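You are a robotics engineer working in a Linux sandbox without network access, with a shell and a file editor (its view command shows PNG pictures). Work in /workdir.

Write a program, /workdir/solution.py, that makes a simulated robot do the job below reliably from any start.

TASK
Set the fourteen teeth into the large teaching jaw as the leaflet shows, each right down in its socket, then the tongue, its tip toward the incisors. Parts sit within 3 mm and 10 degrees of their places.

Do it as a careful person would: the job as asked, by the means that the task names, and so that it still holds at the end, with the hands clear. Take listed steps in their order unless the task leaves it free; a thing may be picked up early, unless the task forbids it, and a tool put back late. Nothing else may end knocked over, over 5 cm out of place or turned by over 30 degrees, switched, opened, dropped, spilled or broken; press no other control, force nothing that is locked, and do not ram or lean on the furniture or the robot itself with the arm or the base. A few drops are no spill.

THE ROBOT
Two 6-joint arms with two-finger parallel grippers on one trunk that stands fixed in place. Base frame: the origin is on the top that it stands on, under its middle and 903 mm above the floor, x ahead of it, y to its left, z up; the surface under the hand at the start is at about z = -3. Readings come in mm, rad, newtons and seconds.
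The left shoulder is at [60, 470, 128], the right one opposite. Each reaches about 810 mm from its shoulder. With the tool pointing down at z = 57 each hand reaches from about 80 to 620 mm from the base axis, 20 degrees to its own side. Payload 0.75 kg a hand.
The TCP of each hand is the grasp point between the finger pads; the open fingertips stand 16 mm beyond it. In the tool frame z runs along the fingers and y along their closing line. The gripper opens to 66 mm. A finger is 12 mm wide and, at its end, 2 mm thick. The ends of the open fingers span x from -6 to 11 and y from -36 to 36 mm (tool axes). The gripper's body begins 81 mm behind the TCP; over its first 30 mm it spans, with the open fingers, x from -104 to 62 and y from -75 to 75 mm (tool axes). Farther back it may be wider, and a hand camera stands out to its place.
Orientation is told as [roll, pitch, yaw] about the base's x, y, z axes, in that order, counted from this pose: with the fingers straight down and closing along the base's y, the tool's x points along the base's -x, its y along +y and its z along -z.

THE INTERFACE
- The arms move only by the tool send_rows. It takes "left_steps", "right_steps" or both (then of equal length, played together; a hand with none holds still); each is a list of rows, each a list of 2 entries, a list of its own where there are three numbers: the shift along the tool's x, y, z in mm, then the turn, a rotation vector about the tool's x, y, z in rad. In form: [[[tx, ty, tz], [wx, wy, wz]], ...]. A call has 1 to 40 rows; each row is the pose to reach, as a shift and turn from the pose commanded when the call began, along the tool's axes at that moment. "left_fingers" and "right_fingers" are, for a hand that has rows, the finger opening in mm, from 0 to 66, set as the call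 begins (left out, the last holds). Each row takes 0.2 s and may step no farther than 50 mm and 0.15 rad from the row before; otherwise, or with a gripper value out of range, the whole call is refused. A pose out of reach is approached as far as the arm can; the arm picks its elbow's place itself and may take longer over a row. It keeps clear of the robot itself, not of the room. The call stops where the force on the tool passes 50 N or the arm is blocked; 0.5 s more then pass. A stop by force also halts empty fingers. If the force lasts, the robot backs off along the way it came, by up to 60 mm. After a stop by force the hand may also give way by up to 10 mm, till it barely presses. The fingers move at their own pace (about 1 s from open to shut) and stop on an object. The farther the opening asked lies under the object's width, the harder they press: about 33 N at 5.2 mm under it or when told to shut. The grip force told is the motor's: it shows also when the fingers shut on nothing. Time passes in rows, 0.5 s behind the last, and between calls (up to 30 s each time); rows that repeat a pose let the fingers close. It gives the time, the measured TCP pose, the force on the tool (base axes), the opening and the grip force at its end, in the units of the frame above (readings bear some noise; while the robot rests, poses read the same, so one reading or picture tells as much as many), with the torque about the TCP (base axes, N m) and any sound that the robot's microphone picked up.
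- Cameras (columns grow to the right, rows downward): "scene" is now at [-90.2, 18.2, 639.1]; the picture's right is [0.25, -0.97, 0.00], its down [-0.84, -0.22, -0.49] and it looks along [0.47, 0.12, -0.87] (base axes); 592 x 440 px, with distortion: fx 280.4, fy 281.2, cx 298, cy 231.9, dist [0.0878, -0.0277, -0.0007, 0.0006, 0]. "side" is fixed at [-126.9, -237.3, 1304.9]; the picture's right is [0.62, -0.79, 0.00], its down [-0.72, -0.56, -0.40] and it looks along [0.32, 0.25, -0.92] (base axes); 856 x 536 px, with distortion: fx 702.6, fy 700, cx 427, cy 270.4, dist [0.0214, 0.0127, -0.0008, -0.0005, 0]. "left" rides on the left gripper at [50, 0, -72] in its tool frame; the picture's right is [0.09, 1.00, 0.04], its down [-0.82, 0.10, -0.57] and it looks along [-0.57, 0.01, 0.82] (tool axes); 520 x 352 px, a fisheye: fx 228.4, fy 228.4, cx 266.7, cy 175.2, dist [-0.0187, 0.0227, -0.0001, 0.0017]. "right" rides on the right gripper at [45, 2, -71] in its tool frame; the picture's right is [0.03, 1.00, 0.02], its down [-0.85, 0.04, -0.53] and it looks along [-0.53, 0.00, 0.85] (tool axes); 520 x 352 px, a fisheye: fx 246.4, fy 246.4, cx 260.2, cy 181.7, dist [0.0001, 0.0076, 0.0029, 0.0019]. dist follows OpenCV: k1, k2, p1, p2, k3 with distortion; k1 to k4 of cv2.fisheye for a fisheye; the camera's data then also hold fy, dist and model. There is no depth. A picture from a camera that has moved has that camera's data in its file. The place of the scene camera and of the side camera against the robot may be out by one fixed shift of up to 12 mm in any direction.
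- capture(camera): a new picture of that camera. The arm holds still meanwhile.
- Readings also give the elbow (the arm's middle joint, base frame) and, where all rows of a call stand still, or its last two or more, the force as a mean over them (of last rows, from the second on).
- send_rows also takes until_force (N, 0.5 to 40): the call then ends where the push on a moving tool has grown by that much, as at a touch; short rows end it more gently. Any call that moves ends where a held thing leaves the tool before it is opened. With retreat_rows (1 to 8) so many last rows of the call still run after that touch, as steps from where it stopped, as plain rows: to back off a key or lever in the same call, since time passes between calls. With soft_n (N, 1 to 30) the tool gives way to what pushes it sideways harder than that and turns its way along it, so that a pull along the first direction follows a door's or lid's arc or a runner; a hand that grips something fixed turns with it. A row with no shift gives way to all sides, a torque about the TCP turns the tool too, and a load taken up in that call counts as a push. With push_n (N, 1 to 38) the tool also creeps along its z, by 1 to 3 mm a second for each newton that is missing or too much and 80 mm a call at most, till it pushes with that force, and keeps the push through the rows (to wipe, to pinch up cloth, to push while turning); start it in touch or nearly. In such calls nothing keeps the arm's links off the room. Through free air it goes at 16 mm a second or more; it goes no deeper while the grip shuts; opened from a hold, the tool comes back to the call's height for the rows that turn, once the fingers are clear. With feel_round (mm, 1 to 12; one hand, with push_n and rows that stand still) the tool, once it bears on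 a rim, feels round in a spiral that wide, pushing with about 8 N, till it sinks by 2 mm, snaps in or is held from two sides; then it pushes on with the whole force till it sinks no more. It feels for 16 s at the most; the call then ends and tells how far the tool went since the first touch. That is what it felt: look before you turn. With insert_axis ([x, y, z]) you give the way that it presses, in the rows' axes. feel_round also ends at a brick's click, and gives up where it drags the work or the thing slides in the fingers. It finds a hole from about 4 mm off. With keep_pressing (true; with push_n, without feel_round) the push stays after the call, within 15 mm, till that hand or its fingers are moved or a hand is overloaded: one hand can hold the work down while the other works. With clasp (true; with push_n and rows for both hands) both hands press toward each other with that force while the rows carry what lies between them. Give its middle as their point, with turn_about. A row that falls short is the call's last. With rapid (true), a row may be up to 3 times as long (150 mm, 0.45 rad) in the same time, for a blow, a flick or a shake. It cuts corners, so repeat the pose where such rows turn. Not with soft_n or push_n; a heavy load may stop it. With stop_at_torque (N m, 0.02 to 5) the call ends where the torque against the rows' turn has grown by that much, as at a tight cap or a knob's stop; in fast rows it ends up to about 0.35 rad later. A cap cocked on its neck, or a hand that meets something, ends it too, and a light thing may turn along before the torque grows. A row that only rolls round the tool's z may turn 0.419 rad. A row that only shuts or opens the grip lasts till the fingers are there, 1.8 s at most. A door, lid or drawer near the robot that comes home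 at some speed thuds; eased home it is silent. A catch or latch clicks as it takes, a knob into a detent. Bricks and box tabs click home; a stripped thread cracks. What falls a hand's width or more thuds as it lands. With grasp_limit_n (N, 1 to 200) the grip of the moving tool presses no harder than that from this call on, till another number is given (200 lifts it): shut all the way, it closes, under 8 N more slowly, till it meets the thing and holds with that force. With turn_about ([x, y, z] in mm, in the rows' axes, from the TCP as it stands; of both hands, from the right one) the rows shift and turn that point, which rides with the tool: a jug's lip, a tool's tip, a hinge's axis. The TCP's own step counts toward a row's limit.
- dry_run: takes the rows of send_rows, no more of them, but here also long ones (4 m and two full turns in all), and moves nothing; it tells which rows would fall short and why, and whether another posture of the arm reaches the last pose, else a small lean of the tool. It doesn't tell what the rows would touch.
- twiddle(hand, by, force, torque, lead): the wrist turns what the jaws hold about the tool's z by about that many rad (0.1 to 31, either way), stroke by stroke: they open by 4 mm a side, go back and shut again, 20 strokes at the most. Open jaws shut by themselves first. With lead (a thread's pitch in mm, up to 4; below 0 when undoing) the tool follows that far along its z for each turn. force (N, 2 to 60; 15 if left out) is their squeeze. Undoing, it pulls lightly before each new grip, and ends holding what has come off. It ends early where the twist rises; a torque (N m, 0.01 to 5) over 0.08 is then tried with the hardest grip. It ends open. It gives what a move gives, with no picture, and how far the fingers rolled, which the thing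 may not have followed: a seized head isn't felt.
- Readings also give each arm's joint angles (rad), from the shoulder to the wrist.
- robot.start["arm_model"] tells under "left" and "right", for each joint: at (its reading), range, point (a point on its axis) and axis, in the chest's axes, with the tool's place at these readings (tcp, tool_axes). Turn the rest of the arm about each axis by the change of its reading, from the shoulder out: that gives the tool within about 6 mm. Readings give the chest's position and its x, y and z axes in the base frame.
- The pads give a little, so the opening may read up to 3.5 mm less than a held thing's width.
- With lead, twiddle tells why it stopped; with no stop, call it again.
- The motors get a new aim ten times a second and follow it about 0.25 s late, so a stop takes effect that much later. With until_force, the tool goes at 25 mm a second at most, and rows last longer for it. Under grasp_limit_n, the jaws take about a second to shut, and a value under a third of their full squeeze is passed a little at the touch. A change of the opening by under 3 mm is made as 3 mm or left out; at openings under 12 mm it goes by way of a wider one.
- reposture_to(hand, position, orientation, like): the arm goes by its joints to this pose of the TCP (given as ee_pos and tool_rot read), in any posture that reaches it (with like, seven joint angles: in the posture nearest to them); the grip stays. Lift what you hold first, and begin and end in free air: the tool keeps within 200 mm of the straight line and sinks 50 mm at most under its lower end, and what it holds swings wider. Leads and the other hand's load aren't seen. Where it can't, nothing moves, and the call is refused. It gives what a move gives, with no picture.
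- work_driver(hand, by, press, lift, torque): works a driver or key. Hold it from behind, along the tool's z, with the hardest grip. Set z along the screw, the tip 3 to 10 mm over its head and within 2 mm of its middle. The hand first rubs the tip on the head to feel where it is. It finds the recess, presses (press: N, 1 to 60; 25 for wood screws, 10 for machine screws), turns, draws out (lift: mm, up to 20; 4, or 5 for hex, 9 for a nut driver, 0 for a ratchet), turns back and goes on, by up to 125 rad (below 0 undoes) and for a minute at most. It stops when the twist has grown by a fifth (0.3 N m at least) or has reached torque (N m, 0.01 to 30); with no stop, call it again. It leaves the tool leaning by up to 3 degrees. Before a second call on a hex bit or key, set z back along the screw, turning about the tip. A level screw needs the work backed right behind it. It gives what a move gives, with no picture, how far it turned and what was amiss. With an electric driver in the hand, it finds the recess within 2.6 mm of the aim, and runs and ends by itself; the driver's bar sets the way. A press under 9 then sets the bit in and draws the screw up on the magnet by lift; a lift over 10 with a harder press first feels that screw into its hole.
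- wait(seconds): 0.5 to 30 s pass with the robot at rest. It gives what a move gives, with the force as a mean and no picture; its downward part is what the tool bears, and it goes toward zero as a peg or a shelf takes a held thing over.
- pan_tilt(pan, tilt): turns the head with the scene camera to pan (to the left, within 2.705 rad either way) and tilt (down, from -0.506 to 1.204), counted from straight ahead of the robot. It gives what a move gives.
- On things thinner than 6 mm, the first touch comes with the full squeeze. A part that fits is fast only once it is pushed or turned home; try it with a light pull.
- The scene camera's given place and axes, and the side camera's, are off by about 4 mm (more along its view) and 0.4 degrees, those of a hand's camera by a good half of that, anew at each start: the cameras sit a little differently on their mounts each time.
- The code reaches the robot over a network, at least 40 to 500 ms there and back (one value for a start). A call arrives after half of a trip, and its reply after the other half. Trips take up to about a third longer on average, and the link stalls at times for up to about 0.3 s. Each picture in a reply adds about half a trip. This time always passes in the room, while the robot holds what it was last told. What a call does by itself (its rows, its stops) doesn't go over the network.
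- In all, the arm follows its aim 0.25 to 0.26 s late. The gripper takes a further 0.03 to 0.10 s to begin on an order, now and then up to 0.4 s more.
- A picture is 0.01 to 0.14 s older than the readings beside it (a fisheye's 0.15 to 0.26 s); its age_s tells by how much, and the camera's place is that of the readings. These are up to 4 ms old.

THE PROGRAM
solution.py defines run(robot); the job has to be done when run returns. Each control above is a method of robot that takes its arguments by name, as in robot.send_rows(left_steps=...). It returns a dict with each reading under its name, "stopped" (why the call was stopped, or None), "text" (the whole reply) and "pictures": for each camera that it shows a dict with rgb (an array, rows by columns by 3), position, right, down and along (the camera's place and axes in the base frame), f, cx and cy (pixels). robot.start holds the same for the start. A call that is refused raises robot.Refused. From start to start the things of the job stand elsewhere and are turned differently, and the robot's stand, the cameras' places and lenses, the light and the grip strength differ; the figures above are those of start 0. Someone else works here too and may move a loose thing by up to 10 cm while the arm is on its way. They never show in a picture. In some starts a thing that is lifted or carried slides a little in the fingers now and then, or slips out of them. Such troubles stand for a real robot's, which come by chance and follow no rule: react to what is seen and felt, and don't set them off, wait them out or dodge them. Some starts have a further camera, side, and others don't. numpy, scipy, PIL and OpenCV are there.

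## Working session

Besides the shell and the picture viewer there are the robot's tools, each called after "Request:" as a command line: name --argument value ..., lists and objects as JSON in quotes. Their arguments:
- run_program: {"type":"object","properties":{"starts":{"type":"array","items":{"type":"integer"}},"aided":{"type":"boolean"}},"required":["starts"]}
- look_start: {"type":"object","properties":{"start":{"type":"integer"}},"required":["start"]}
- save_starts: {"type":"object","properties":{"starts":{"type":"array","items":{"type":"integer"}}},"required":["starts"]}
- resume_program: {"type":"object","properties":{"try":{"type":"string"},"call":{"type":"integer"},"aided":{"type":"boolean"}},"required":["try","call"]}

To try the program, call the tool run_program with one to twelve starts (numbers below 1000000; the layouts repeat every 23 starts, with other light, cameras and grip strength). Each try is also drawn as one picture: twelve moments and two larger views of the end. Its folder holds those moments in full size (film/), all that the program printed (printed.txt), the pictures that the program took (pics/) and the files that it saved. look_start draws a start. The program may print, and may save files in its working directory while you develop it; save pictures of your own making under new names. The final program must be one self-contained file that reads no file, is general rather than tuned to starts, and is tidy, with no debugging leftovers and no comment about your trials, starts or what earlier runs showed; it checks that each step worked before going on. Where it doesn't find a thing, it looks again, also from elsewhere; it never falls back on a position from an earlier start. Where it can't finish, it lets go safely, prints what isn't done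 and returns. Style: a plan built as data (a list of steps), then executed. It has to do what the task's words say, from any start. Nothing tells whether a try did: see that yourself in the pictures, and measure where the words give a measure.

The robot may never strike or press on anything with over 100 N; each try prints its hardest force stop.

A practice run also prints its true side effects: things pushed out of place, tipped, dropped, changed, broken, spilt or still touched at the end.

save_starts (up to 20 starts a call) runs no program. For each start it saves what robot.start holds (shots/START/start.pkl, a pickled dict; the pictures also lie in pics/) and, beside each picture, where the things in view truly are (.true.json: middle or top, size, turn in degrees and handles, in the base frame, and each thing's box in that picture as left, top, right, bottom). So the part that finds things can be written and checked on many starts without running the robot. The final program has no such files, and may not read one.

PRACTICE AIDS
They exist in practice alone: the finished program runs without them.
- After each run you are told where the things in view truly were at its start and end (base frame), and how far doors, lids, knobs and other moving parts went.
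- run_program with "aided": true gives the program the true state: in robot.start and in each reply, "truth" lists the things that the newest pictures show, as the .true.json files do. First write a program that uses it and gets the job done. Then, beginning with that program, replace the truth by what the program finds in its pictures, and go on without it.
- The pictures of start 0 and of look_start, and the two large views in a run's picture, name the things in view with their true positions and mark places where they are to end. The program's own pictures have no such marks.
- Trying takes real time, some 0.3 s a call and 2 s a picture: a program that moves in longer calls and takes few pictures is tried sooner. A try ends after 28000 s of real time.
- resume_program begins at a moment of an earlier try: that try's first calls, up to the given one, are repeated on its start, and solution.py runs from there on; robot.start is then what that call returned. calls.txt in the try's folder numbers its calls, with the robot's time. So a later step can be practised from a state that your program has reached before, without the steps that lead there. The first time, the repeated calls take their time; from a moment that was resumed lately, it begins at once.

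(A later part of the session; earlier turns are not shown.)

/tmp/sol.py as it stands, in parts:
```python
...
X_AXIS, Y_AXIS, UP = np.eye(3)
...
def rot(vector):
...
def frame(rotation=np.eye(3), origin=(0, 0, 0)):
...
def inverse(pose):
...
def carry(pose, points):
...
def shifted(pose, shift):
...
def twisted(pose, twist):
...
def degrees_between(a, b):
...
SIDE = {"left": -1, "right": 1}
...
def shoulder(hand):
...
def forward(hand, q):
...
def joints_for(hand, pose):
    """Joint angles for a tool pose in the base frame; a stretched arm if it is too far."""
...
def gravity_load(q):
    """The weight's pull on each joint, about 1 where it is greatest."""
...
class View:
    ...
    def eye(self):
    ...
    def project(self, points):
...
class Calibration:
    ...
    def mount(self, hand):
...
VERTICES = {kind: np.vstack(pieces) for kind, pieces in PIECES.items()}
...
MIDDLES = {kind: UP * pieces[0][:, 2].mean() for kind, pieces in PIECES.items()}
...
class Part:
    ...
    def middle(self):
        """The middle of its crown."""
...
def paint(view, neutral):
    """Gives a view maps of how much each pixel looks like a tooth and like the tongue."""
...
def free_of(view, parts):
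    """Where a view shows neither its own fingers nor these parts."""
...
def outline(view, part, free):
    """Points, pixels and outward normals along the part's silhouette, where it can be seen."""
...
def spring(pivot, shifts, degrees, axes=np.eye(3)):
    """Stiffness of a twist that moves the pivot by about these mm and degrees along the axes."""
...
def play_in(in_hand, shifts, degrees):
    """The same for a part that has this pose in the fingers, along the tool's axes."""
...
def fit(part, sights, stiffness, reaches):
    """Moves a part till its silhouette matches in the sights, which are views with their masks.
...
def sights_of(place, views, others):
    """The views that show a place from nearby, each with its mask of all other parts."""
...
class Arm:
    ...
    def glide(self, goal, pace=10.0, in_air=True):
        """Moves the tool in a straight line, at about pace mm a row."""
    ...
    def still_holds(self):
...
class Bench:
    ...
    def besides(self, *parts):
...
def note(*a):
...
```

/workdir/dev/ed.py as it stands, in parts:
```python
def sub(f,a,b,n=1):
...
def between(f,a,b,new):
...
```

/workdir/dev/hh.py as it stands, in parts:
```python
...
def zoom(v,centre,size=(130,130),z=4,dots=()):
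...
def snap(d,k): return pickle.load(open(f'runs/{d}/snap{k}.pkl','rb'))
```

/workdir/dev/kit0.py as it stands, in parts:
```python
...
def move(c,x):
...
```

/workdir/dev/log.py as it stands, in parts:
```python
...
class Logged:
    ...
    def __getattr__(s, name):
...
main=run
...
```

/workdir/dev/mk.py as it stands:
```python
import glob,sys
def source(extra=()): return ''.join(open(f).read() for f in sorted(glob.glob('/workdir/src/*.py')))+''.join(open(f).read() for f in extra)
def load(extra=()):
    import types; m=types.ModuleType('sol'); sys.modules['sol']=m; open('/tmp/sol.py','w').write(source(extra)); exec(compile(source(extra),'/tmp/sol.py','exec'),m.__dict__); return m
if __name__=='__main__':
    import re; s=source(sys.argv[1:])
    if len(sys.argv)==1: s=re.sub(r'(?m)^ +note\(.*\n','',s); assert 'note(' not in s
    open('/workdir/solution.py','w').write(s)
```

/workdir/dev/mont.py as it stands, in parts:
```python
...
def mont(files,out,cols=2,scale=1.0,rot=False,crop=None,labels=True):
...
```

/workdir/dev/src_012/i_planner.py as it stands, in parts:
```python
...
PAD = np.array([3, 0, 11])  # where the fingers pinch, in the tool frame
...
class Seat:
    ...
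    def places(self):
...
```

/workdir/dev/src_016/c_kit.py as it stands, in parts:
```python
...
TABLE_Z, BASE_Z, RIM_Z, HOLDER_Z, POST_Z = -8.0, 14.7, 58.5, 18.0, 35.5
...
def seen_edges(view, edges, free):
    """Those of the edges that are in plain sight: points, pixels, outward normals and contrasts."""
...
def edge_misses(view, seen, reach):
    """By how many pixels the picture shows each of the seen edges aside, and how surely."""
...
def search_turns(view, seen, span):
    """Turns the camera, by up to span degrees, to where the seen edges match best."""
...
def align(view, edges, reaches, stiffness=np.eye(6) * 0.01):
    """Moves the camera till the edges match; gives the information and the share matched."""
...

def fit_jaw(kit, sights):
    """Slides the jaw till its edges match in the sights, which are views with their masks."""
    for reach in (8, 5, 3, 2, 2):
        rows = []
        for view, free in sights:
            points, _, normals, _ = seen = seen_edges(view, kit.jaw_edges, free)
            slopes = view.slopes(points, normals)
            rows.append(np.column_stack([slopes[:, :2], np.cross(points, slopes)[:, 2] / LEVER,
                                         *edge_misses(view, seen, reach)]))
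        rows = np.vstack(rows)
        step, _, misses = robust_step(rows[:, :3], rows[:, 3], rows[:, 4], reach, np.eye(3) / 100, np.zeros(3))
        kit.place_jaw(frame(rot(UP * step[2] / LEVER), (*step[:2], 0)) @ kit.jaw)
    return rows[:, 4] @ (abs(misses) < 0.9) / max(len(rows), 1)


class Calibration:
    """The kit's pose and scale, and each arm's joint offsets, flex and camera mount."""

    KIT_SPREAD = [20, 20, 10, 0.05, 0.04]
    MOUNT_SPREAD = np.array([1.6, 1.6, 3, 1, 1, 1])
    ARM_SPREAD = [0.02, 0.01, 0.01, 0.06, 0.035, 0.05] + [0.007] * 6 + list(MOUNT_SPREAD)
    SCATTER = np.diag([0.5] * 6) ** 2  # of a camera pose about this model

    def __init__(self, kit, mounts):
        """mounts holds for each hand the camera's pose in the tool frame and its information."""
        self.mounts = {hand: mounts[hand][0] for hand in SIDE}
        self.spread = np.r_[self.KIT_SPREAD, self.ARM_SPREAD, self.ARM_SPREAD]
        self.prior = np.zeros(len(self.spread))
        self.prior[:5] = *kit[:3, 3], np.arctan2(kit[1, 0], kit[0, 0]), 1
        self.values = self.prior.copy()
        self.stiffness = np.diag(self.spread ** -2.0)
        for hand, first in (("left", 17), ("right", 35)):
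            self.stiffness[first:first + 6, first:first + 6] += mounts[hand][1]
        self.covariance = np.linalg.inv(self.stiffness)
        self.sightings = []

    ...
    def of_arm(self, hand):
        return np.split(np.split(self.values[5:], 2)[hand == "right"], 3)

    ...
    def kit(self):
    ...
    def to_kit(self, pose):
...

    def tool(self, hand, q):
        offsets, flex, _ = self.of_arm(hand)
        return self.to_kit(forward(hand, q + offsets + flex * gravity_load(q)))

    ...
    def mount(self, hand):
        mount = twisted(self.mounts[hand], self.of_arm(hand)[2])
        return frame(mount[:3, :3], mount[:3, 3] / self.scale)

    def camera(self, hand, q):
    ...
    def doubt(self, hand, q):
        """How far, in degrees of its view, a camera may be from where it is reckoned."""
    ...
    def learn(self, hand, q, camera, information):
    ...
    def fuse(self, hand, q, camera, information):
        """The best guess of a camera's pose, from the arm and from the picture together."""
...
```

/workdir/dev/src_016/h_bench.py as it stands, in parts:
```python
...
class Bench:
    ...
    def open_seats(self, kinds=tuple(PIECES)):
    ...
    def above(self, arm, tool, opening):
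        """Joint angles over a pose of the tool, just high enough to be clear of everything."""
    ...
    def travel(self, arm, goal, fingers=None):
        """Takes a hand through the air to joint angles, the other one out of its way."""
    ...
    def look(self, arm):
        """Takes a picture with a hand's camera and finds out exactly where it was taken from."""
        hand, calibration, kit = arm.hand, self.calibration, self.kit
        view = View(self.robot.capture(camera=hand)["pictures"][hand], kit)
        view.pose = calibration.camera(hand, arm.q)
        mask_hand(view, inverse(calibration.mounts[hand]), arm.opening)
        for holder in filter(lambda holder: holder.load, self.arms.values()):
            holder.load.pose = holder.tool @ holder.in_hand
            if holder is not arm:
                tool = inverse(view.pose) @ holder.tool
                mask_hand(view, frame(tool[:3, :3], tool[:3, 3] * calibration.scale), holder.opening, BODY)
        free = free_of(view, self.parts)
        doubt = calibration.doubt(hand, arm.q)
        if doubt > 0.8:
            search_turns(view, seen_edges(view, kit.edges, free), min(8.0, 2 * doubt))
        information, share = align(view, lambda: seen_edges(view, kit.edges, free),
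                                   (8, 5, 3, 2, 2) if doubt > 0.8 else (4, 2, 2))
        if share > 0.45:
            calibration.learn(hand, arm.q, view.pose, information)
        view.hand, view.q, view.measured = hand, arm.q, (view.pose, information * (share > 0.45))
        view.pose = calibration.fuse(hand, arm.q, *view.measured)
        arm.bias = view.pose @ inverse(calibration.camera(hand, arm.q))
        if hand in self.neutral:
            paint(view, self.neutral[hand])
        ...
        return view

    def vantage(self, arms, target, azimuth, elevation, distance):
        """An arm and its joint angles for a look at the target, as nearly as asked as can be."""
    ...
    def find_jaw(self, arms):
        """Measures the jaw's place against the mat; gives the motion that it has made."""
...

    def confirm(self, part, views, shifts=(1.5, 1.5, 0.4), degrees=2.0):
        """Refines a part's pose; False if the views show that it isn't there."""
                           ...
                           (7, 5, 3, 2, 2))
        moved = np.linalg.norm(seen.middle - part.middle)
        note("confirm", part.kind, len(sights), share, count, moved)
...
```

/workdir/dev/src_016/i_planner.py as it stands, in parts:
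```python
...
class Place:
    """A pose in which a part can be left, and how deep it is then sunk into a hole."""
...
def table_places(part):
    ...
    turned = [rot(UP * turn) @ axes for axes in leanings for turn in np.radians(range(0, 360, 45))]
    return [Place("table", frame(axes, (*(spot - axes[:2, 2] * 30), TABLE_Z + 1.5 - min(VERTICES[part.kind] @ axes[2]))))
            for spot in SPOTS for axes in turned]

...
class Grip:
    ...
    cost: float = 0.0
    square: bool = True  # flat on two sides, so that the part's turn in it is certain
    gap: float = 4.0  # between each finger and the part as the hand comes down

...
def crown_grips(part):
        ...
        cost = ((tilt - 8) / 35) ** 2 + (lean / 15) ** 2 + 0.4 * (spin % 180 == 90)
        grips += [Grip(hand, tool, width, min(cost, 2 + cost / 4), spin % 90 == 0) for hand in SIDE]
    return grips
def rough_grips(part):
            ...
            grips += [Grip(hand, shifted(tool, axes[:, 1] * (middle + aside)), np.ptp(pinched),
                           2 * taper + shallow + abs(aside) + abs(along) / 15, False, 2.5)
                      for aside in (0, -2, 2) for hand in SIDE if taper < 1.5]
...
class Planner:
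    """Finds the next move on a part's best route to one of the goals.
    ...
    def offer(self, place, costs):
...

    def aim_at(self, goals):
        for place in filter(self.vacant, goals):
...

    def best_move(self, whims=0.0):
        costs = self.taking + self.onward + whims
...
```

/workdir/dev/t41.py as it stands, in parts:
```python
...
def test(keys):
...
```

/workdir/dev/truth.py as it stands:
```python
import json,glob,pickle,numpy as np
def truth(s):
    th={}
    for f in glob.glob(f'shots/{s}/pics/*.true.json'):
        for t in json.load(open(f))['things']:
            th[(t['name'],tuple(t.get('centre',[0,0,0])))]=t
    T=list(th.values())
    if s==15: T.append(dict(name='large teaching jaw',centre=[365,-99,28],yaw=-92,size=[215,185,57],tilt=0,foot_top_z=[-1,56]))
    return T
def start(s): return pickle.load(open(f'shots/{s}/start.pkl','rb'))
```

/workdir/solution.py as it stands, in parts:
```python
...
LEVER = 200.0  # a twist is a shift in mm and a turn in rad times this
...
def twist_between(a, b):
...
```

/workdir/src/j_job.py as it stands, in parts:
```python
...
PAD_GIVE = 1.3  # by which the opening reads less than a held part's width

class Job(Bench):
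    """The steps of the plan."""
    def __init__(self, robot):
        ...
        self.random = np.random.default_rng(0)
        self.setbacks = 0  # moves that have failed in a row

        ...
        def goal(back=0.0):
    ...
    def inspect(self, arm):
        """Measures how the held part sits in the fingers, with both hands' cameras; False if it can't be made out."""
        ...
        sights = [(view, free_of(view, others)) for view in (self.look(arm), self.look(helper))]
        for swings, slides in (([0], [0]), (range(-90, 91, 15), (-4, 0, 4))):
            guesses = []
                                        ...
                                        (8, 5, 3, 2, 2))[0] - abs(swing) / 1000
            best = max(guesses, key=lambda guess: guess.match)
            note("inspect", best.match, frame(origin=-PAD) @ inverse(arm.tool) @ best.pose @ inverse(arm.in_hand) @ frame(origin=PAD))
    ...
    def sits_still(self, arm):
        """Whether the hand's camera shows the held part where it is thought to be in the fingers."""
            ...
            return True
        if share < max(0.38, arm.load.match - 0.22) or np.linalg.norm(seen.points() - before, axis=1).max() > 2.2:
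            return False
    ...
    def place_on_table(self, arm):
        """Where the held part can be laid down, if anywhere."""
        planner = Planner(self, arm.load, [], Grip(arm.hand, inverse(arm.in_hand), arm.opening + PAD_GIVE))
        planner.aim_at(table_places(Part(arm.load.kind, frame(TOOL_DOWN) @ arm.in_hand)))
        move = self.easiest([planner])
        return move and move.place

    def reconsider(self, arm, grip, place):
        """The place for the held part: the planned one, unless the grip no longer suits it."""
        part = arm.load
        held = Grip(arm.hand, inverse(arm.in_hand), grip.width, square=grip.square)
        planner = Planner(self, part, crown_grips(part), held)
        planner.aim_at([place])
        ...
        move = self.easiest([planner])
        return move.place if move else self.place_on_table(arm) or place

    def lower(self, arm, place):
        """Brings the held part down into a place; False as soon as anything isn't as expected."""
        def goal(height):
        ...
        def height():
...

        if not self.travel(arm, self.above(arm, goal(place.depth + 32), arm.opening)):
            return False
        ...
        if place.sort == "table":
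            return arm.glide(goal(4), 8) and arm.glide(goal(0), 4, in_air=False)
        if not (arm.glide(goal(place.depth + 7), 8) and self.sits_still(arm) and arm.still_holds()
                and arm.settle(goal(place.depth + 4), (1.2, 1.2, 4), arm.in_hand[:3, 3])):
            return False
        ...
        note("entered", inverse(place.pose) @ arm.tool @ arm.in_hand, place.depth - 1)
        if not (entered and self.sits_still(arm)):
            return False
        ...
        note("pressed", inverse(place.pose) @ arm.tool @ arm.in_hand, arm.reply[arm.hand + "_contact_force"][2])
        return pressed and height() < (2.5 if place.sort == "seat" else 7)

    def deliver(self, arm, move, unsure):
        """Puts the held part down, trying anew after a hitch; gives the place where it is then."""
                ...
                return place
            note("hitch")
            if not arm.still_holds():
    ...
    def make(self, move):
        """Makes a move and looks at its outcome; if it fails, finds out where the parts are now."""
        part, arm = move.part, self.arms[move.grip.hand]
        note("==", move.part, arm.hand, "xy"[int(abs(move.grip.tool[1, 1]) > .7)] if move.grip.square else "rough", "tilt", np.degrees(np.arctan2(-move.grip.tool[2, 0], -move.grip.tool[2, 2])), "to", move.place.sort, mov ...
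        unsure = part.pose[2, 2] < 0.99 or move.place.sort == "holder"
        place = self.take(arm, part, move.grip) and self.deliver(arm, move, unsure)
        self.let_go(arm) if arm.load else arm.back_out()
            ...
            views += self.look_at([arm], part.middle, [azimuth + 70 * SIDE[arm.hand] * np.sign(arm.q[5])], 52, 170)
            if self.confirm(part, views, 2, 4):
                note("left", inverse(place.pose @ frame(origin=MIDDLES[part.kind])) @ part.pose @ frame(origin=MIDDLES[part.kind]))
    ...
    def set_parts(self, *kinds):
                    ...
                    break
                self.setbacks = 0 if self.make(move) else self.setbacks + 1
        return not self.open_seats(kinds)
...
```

```bash
cd /workdir && export OMP_NUM_THREADS=1 && cat > dev/t42.py <<'E'
from t41 import *
test(['btilt*2']); test(['btilt*2','bshift']); test(['btilt*2','links']); test(['btilt*2','ecc']); test(['btilt*2','gain'])
for name,rows in D:
    for h,n,y,W,F,q in rows:
        s=np.array([60,470 if h=='left' else -470,128.])-[350,0,0]
        T=F['btilt']*2+F['bshift']/2@np.array([np.cross(a,s) for a in np.eye(3)[:2]]).T*.01
        F['kit']=np.hstack([F['kit'],T])
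print('common')
for k in ['zero','gain','ecc','ecc2','sgn','bshift','btilt','links','tool','flex']+['ecc_%d'%j for j in range(6)]: test([k])
test(['bshift','links']); test(['bshift*.5','links*.5']);test(['bshift','gain*.5'])
E
python3 dev/t42.py
```

```text
btilt*2                            1.13 max 3.01 [1.15 1.34 0.93 0.99 1.16 1.22 1.24 1.11 1.07 1.07]
btilt*2+bshift                     1.06 max 3.03 [0.93 1.15 0.92 1.   1.13 1.18 1.16 1.03 1.07 1.06]
btilt*2+links                      1.06 max 3.02 [0.92 1.16 0.93 1.   1.13 1.17 1.16 1.03 1.06 1.05]
btilt*2+ecc                        1.09 max 3.33 [1.03 1.26 0.94 0.99 1.13 1.2  1.17 1.07 1.09 1.06]
btilt*2+gain                       1.09 max 3.07 [1.03 1.26 0.92 0.99 1.15 1.2  1.18 1.06 1.08 1.05]
common
zero                               1.18 max 3.17 [1.34 1.37 0.95 0.99 1.26 1.22 1.31 1.17 1.1  1.08]
gain                               1.14 max 3.27 [1.23 1.29 0.94 0.99 1.26 1.2  1.26 1.12 1.11 1.06]
ecc                                1.15 max 3.50 [1.24 1.29 0.95 0.99 1.26 1.2  1.25 1.14 1.12 1.07]
ecc2                               1.16 max 3.65 [1.24 1.3  0.97 0.99 1.27 1.2  1.27 1.16 1.13 1.1 ]
sgn                                1.18 max 3.18 [1.35 1.37 0.95 0.99 1.27 1.22 1.32 1.18 1.09 1.08]
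bshift                             1.09 max 3.16 [1.06 1.18 0.93 0.99 1.16 1.18 1.2  1.09 1.09 1.06]
btilt                              1.13 max 3.06 [1.16 1.34 0.93 0.99 1.16 1.22 1.25 1.12 1.07 1.07]
links                              1.10 max 3.13 [1.11 1.19 0.95 1.   1.2  1.17 1.21 1.07 1.09 1.05]
tool                               1.18 max 3.19 [1.33 1.38 0.94 1.   1.22 1.22 1.32 1.16 1.1  1.09]
flex                               1.18 max 3.19 [1.34 1.37 0.95 0.99 1.27 1.22 1.32 1.18 1.1  1.08]
ecc_0                              1.17 max 3.21 [1.32 1.34 0.94 0.98 1.27 1.22 1.29 1.15 1.1  1.07]
ecc_1                              1.19 max 3.30 [1.34 1.37 0.95 1.   1.27 1.21 1.32 1.21 1.11 1.09]
ecc_2                              1.15 max 3.31 [1.23 1.3  0.96 0.99 1.26 1.19 1.27 1.13 1.11 1.07]
ecc_3                              1.18 max 3.17 [1.35 1.37 0.95 0.99 1.27 1.22 1.31 1.17 1.09 1.08]
ecc_4                              1.18 max 3.20 [1.33 1.37 0.95 0.99 1.26 1.21 1.32 1.17 1.1  1.08]
ecc_5                              1.18 max 3.17 [1.35 1.37 0.95 0.98 1.26 1.23 1.32 1.17 1.09 1.07]
bshift+links                       1.09 max 3.15 [1.04 1.17 0.93 1.   1.16 1.16 1.19 1.07 1.08 1.05]
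bshift*.5+links*.5                 1.09 max 3.14 [1.06 1.17 0.93 0.99 1.17 1.17 1.2  1.07 1.08 1.05]
bshift+gain*.5                     1.09 max 3.23 [1.08 1.19 0.93 0.99 1.17 1.17 1.2  1.09 1.09 1.04]
```

```bash
cd /workdir && export OMP_NUM_THREADS=1 && cat > dev/t37.py <<'E'
from hh import *
ims=[]
for d,k,n in (('017_start12',143,2),('017_start5',138,1),('017_start12',675,1)):
    j,V=snap(d,k); arm=[a for a in j.arms.values() if a.load][0]
    for v in [V[q] for q in sorted(V)[-n:]]:
        p=Part(arm.load.kind,v.pose@inverse(j.calibration.mount(arm.hand))@arm.in_hand); seen=Part(p.kind,p.pose)
        fr=free_of(v,j.besides(arm.load)); print(fit(seen,[(v,fr)],play_in(arm.in_hand,(.5,.3,1),1),(7,5,3,2,2)))
        ims.append(zoom(v,v.project(p.middle),(130,130),3,[(outline(v,p,fr)[1],(0,255,0)),(outline(v,seen,fr)[1],(255,0,0))]))
mont(ims,'v/a.png',4)
E
python3 dev/t37.py
```

```text
(np.float64(0.600736199336024), 39)
(np.float64(0.26064607880073093), 37)
(np.float64(0.24675180471113206), 17)
(np.float64(0.8179289423313516), 75)
```

View /workdir/v/a.png

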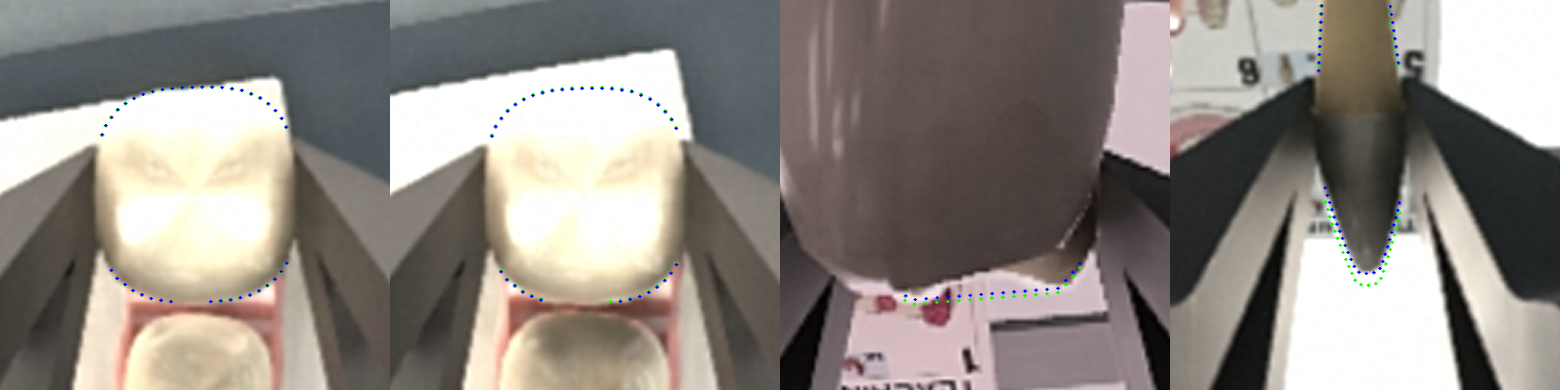

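```bash
cd /workdir && export OMP_NUM_THREADS=1 && cp -r src dev/src_017 && cat > /tmp/e.py <<'E'
import sys; sys.path.insert(0,'dev')
from ed import *
c='src/c_kit.py'; h='src/h_bench.py'; p='src/i_planner.py'; j='src/j_job.py'
# calibration
sub(c,'''each arm's joint offsets, flex and camera mount."""''','''each arm's joint offsets, flex, footing and camera mount."""''')
sub(c,'''[0.007] * 6 + list(MOUNT_SPREAD)''','''[0.007] * 6 + [1.5] * 6 + list(MOUNT_SPREAD)''')
sub(c,'''        for hand, first in (("left", 17), ("right", 35)):
            self.stiffness[first:first + 6, first:first + 6] += mounts[hand][1]
''','''        for k, hand in enumerate(SIDE, 1):
            end = len(self.KIT_SPREAD) + k * len(self.ARM_SPREAD)
            self.stiffness[end - 6:end, end - 6:end] += mounts[hand][1]
''')
sub(c,'''[hand == "right"], 3)''','''[hand == "right"], 4)''')
between(c,'    def tool(self, hand, q):','        return frame(mount[:3, :3]','''    def footing(self, hand):
        foot = frame(origin=shoulder(hand))
        return twisted(foot, self.of_arm(hand)[2]) @ inverse(foot)

    def tool(self, hand, q):
        offsets, flex = self.of_arm(hand)[:2]
        return self.to_kit(self.footing(hand) @ forward(hand, q + offsets + flex * gravity_load(q)))

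    def joints(self, hand, tool):
        offsets, flex = self.of_arm(hand)[:2]
        pose = inverse(self.footing(hand)) @ self.kit @ frame(tool[:3, :3], tool[:3, 3] * self.scale)
        q = joints_for(hand, pose) - offsets
        return q - flex * gravity_load(q)

    def mount(self, hand):
        mount = twisted(self.mounts[hand], self.of_arm(hand)[3])
''')
# look
sub(c,'def fit_jaw(','''def locate(view, free, doubt):
    """Aligns a camera that may be so many degrees off with the kit, searching wider if that fails."""
    def edges():
        return seen_edges(view, view.kit.edges, free)

    start, results = view.pose, []
    for span in (0, 3) if doubt < 0.8 else (min(8, 2 * doubt), 6):
        view.pose = start
        if span:
            search_turns(view, edges(), span)
        information, share = align(view, edges, (8, 5, 3, 2, 2) if span else (4, 2, 2))
        results.append((share, view.pose, information))
        if share > 0.65:
            break
    return max(results, key=lambda result: result[0] + 0.05 * (result is results[0]))


def fit_jaw(''')
between(h,'        doubt = calibration.doubt(hand, arm.q)','    def vantage(','''        share, pose, information = locate(view, free, calibration.doubt(hand, arm.q))
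        if share > 0.5:
            calibration.learn(hand, arm.q, pose, information)
        view.hand, view.q, view.measured = hand, arm.q, (pose, information * (share > 0.5))
        view.pose = calibration.fuse(hand, arm.q, *view.measured)
        arm.bias = view.pose @ inverse(calibration.camera(hand, arm.q))
        if hand in self.neutral:
            paint(view, self.neutral[hand])
            kit.jaw_known &= not jaw_has_moved(view, free)
        return view

''')
sub(c,'def fit_jaw(','''def jaw_has_moved(view, free):
    """Whether a view looks down on the jaw's place and misses its edges there."""
    misses, trust = edge_misses(view, seen_edges(view, view.kit.jaw_edges, free), 2)
    steep = degrees_between(view.eye - carry(view.kit.jaw, 40 * UP), UP) < 62
    note("jaw moved?", steep, np.mean(trust * (abs(misses) < 1)), len(misses)) if len(misses) >= 50 and np.mean(trust * (abs(misses) < 1)) < 0.5 else 0
    return steep and len(misses) >= 50 and np.mean(trust * (abs(misses) < 1)) < 0.42


def fit_jaw(''')
between(h,'    def confirm(','        moved = np.linalg.norm(seen','''    def confirm(self, part, views, aside=1.5, upward=0.4, degrees=2.0):
        """Refines a part's pose within about this leeway; False if the views show that it isn't there."""
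        sights = sights_of(part.middle, views, self.besides(part))
        for rise in (upward, 0.3):  # it can't sink into what it rests on
            seen = Part(part.kind, part.pose)
            leeway = spring(MIDDLES[part.kind], (aside, aside, rise), degrees, part.pose[:3, :3].T)
            share, count = fit(seen, sights, leeway, (7, 5, 3, 2, 2))
            if seen.middle[2] > part.middle[2] - 1:
                break
''')
# planner
sub(p,'''    square: bool = True  # flat on two sides, so that the part's turn in it is certain
''','''    doubt: float = 0.0  # the cost of trusting the part's pose in it to hit a hole
''')
sub(p,'min(cost, 2 + cost / 4), spin % 90 == 0)','min(cost, 2 + cost / 4), 4 * (spin % 90 != 0))')
sub(p,'abs(along) / 15, False, 2.5)','abs(along) / 15, np.inf, 2.5)')
sub(p,'''    return [Place("table", frame(axes, (*(spot - axes[:2, 2] * 30), TABLE_Z + 1.5 - min(VERTICES[part.kind] @ axes[2]))))
            for spot in SPOTS for axes in turned]''','''    heights = [TABLE_Z - min(VERTICES[part.kind] @ axes[2]) for axes in turned]
    return [Place("table", frame(axes, (*(spot - axes[:2, 2] * 30), z)))
            for spot in SPOTS for axes, z in zip(turned, heights)]''')
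between(p,'    def aim_at(','    def best_move(','''    def doubts(self, place):
        return [grip.doubt if place.depth else 0 for grip in self.grips]

    def aim_at(self, goals):
        for place in filter(self.vacant, goals):
            self.offer(place, self.strains(shifted(place.pose, 3 * UP), 2.5) + self.doubts(place))

    def allow(self, places):
        """Lets routes also lead by way of these places."""
        self.relays += [(place, self.strains(shifted(place.pose, -UP))) for place in filter(self.vacant, places)]
        for place, strains in self.relays * 2:
            self.offer(place, strains + self.doubts(place) + self.RELAY_COST + (strains + self.onward).min())

''')
# job
between(j,'        for swings, slides in (([0], [0])','            best = max(guesses','''        for swings, slides, spins in (([0], [0], (0, -18, 18)), (range(-90, 91, 15), (-4, 0, 4), [0])):
            guesses = []
            for swing, x, z, spin in product(swings, slides, slides, spins):
                slip = frame(rot(Y_AXIS * np.radians(swing)), PAD + (x, 0, z)) @ frame(origin=-PAD)
                in_hand = slip @ arm.in_hand @ frame(rot(UP * np.radians(spin)))
                guess = Part(part.kind, arm.tool @ in_hand)
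                share, _ = fit(guess, sights, play_in(in_hand, (2, 0.5, 2), (3, 8, 3)), (8, 5, 3, 2, 2))
                guesses.append(replace(guess, match=share - abs(swing) / 1000 - abs(spin) / 400))
''')
sub(j,'axis=1).max() > 2.2:','axis=1).max() > 2.5:')
sub(j,'''    def reconsider(self, arm, grip, place):''','''    def reconsider(self, arm, place):''')
sub(j,'''        held = Grip(arm.hand, inverse(arm.in_hand), grip.width, square=grip.square)
        planner = Planner(self, part, crown_grips(part), held)''','''        planner = Planner(self, part, crown_grips(part), present_grip(arm))''')
sub(j,'''Grip(arm.hand, inverse(arm.in_hand), arm.opening + PAD_GIVE))''','''present_grip(arm))''')
sub(j,'''        return move.place if move else self.place_on_table(arm) or place''','''        return move and move.place''')
sub(j,'''the planned one, unless the grip no longer suits it."""''','''the planned one if the grip still suits it, else another hole, if any."""''')
sub(j,'''class Job(Bench):''','''def present_grip(arm):
    return Grip(arm.hand, inverse(arm.in_hand), (arm.opening + PAD_GIVE) / arm.calibration.scale)


class Job(Bench):''')
sub(j,'''    def lower(self, arm, place):
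        """Brings the held part down into a place; False as soon as anything isn't as expected."""''','''    def lower(self, arm, place, by_touch=False):
        """Brings the held part down into a place; False as soon as anything isn't as expected."""''')
sub(j,'''        if not self.travel(arm, self.above(arm, goal(place.depth + 32)''','''        def steady():
            return (self.sits_still(arm) or by_touch) and arm.still_holds()

        if not self.travel(arm, self.above(arm, goal(place.depth + 32)''')
sub(j,'''and self.sits_still(arm) and arm.still_holds()
''','''and steady()
''')
sub(j,'if not (entered and self.sits_still(arm)):','if not (entered and steady()):')
sub(j,'arm.glide(goal(4), 8) and arm.glide(goal(0), 4, in_air=False)','arm.glide(goal(5), 8) and arm.glide(goal(1), 4, in_air=False)')
sub(j,'height() < (2.5 if place.sort == "seat" else 7)','height() < 6  # the fingertips may meet the rim first; then it drops the rest')
between(j,'    def deliver(','            note("hitch")','''    def deliver(self, arm, place, unsure):
        """Puts the held part down, trying anew after a hitch; gives the place where it is then."""
        for attempt in range(6):
            if not self.kit.jaw_known:
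                motion = self.find_jaw([arm])
                place = replace(place, pose=motion @ place.pose) if place.sort == "seat" else place
            if place.depth and (unsure or attempt):
                made_out = attempt < 3 and self.inspect(arm)
                if not arm.still_holds():
                    break
                place = made_out and self.reconsider(arm, place) or self.place_on_table(arm) or place
            if self.lower(arm, place, by_touch=attempt > 1):
                return place
''')
sub(j,'self.deliver(arm, move, unsure)','self.deliver(arm, move.place, unsure)')
sub(j,'if move.grip.square else "rough"','if not move.grip.doubt else "level" if move.grip.doubt < 9 else "rough"')
sub(j,'self.confirm(part, views, 2, 4)','self.confirm(part, views, 2, 2, 4)')
sub(j,'''                self.setbacks = 0 if self.make(move) else self.setbacks + 1''','''                open_before = len(self.open_seats())
                self.setbacks += 0.3 if self.make(move) else 1
                if len(self.open_seats()) < open_before:
                    self.setbacks = 0''')
sub(j,'''# moves that have failed in a row''','''# grows with each move that fills no seat''')
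E
python3 /tmp/e.py && python3 dev/rp.py runs/017_start4 | tail -32 | cut -c1-250; cat dev/t22.py
```

```text
41 stock 16 15 ton(212 86 31 t2 m0.80) mol(-170 -39 44 t0 m0.86) mol(-215 75 40 t1 m0.76) mol(-249 118 40 t1 m0.78) pre(-207 34 45 t1 m0.84) pre(-292 29 45 t1 m0.80) mol(-30 122 40 t1 m0.77) pre(291 56 46 t1 m0.75) pre(140 -149 38 t0 m0.80) can(-231 
41 == mol(-249 118 40 t1 m0.78) left y tilt 10.00 to seat [-75.6 17.6 28.7|0 0 104] 2.73
43 confirm molar 1 0.92 71 0.09
47 confirm molar 1 0.79 81 0.57
50 closed 0.99 29.20 30.57
55 track 0.77 58 1.01
56 entered [-0.4 0.6 19.2|0 0 -1] 28.80
57 track 0.80 45 0.37
60 pressed [0.0 -0.1 0.1|-0 0 -0] 12.00
66 confirm molar 2 0.86 101 0.44
66 left [0.3 -0.2 0.1|0 -0 1]
66 == mol(-170 -39 44 t0 m0.86) left y tilt 10.00 to seat [-81.7 50.4 28.7|0 0 -83] 2.81
68 confirm molar 1 0.94 60 0.44
71 confirm molar 1 0.78 66 0.19
diverged at 74: log send_rows ['grasp_limit_n', 'left_fingers', 'left_steps'] now send_rows ['left_steps']
"""plan only, on the true layouts"""
import sys,time; sys.path.insert(0,'dev')
import mk; S=mk.load(['dev/log.py']); from sol import *
from truth import *
HT=dict(incisor=57,canine=68,premolar=58,molar=52.5,tongue=45)
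class R: pass
def job_for(s,shift=(0,0,0)):
    T=truth(s); r=R(); r.start=start(s); job=Job(r); j=[t for t in T if 'jaw' in t['name']][0]; yaw=np.radians(j['yaw'])
    K=frame(rot(UP*yaw),[*j['centre'][:2],j['foot_top_z'][0]]); c=job.calibration=Calibration(K,{h:(np.eye(4),np.zeros((6,6))) for h in SIDE})
    c.values[4]=np.mean([t['size'][2]/68 for t in T if 'canine' in t['name']])
    for t in T:
        k=t['name'].split()[-1]
        if k in HT:
            P=c.to_kit(frame(rot(UP*np.radians(t['yaw'])),t['centre'])); A=P[:3,:3]; p=P[:3,3]
            if t['tilt']>10:
                d=np.array([np.sign(p[0]),0,0]) if abs(p[0])>300 else np.array([0,np.sign(p[1]),0]); a=max([A[:,0],-A[:,0],A[:,1],-A[:,1]],key=lambda a:a@d) if k=='molar' else d
                A=rot(np.cross(UP,a)*np.radians(t['tilt']))@A
            job.parts.append(Part(k,frame(A,p-A[:,2]*HT[k]/2)))
    job.leaflet=Leaflet(0,160,0,222)
    for t in T:
        if 'leaflet' in t['name']:
            P=c.to_kit(frame(rot(UP*np.radians(t['yaw'])),t['centre'])); job.leaflet=Leaflet(P[0,3],P[1,3]-t['size'][1]/2/c.scale-5,np.arctan2(P[1,0],P[0,0]),222)
    c.values[:3]+=shift; job.map_room(); return job
def dry(job):
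    out=''
    for kind in (*TEETH,'tongue'):
        for _ in range(14):
            if not job.open_seats([kind]) or not any(p.kind==kind for p in job.loose_parts()): break
            m=job.next_move(kind)
            if not m: out+=f' STUCK {[show(p) for p in job.loose_parts() if p.kind==kind]}'; break
            tilt=np.degrees(np.arctan2(-m.grip.tool[2,0],-m.grip.tool[2,2])); m.part.pose=m.place.pose
            out+=' %s%s%s%.0f%s:%.0f'%(m.part.kind[0],m.grip.hand[0].upper(),'r' if m.grip.gap<3 else 'x' if abs(m.grip.tool[0,1])>.9 else '',tilt,'T' if not m.place.depth else 'H' if m.place.pose[2,3]<4 else '',m.cost)
    return out
if __name__=='__main__':
  for s in map(int,sys.argv[1:]):
    t0=time.time(); job=job_for(s); print(s,len(job.parts),job.calibration.values[:2],dry(job),round(time.time()-t0),flush=True)
```

```bash
cd /workdir && export OMP_NUM_THREADS=1 && cat > dev/stress.py <<'E'

# fault injection: drops parts at random moments of a carry
class Dropper(Logged):
    def __init__(s, robot):
        super().__init__(robot); s.rng=np.random.default_rng(int(abs(robot.start['left_ee_pos'][0])*10)+SEED); s.fuse=None; s.drops=0; s.tongue=0
    def send_rows(s, **kw):
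        call=Logged.__getattr__(s,'send_rows'); h='left' if 'left_steps' in kw else 'right'; rows=kw[h+'_steps']
        if h+'_fingers' in kw:
            r=call(**kw)
            if 'grasp_limit_n' in kw:
                tongue=r[h+'_width']>40; s.tongue+=tongue
                hit=s.tongue==1 if tongue else s.drops<DROPS and s.rng.random()<0.3
                s.fuse,s.hand=(s.rng.integers(3,34) if hit else None),h
            elif s.fuse is not None and h==s.hand: s.fuse=None
            return r
        if s.fuse is None or h!=s.hand: return call(**kw)
        if s.fuse>len(rows): s.fuse-=len(rows); return call(**kw)
        k=max(s.fuse,1); s.fuse=None; s.drops+=1; Z=[[0,0,0],[0,0,0]]
        r=s.r.send_rows(**{h+'_steps':rows[:k]}); P=[frame(rot(w),t) for t,w in rows]
        more=[twist_between(P[k-1],p) for p in P[k:k+3]]; more=[[t[:3].tolist(),(t[3:]/LEVER).tolist()] for t in more]+[Z]*(2*(not more))
        s.r.send_rows(**{h+'_steps':more,h+'_fingers':min(r[h+'_width']+10,66)}); r=s.r.send_rows(**{h+'_steps':[Z]*3,h+'_fingers':0})
        r['stopped']='injected drop'; s.k+=1; pickle.dump(('send_rows',kw,r),s.f); s.f.flush(); note('DROP at',np.array(r[h+'_ee_pos']))
        return r
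Logged_=Logged
SEED,DROPS=0,5
def run(robot):
    robot=note.robot=Dropper(robot); note.f=open('notes.txt','w')
    try: main(robot)
    except Exception: traceback.print_exc()
    print('real',round(time.time()-robot.t0),'cpu',round(time.process_time()))
E
sed -i '/^Logged_=/d' dev/stress.py; (python3 dev/t22.py 14 5 & python3 dev/t22.py 12 8; wait); python3 dev/mk.py dev/log.py dev/stress.py && cp solution.py dev/sol_018.py; df -h /workdir | tail -1; du -sh runs
```

```text
12 15 [350.  -6.]  mL10:3 mR-0:3 mL10:3 mL-40:7 pL10:3 pL10:3 pR-0:3 pRx50H:11 pR10:3 cL-0:3 cR-0:3 iLx10:3 iL-0:4 iR-0:4 iR-0:4 tR10:3 17
14 15 [371. -29.]  mR10:3 mL10:3 mL10:3 mLx80T:19 mRx40H:10 mR10:3 pR10:3 pL10:3 pL10:3 pR50H:15 pR10:3 cL-0:4 cR-0:4 iRx10:3 iR-0:3 iL-0:4 iL10:4 tR10:3 21
5 15 [358. -36.]  mR10:3 mL10:3 mL10:3 mL110T:16 mR-30:5 pR10:3 pL10:3 pR10:3 pL10:3 cR-0:3 cL-0:4 iRx10:3 iR-0:3 iL-0:4 iL10:4 tR10:3 18
8 15 [348. -74.]  mR10:3 mR20:3 mL10:3 mRr105T:7 mRx50H:12 mR20:3 pR10:3 pR10:3 pL10:3 pRx40H:10 pR-0:3 cR-0:4 cL10:4 iRx10:3 iR-0:3 iR10:4 iL20:5 tR10:3 24
/dev/vda        252G  6.4G   75G   8% /
4.7G	runs
```

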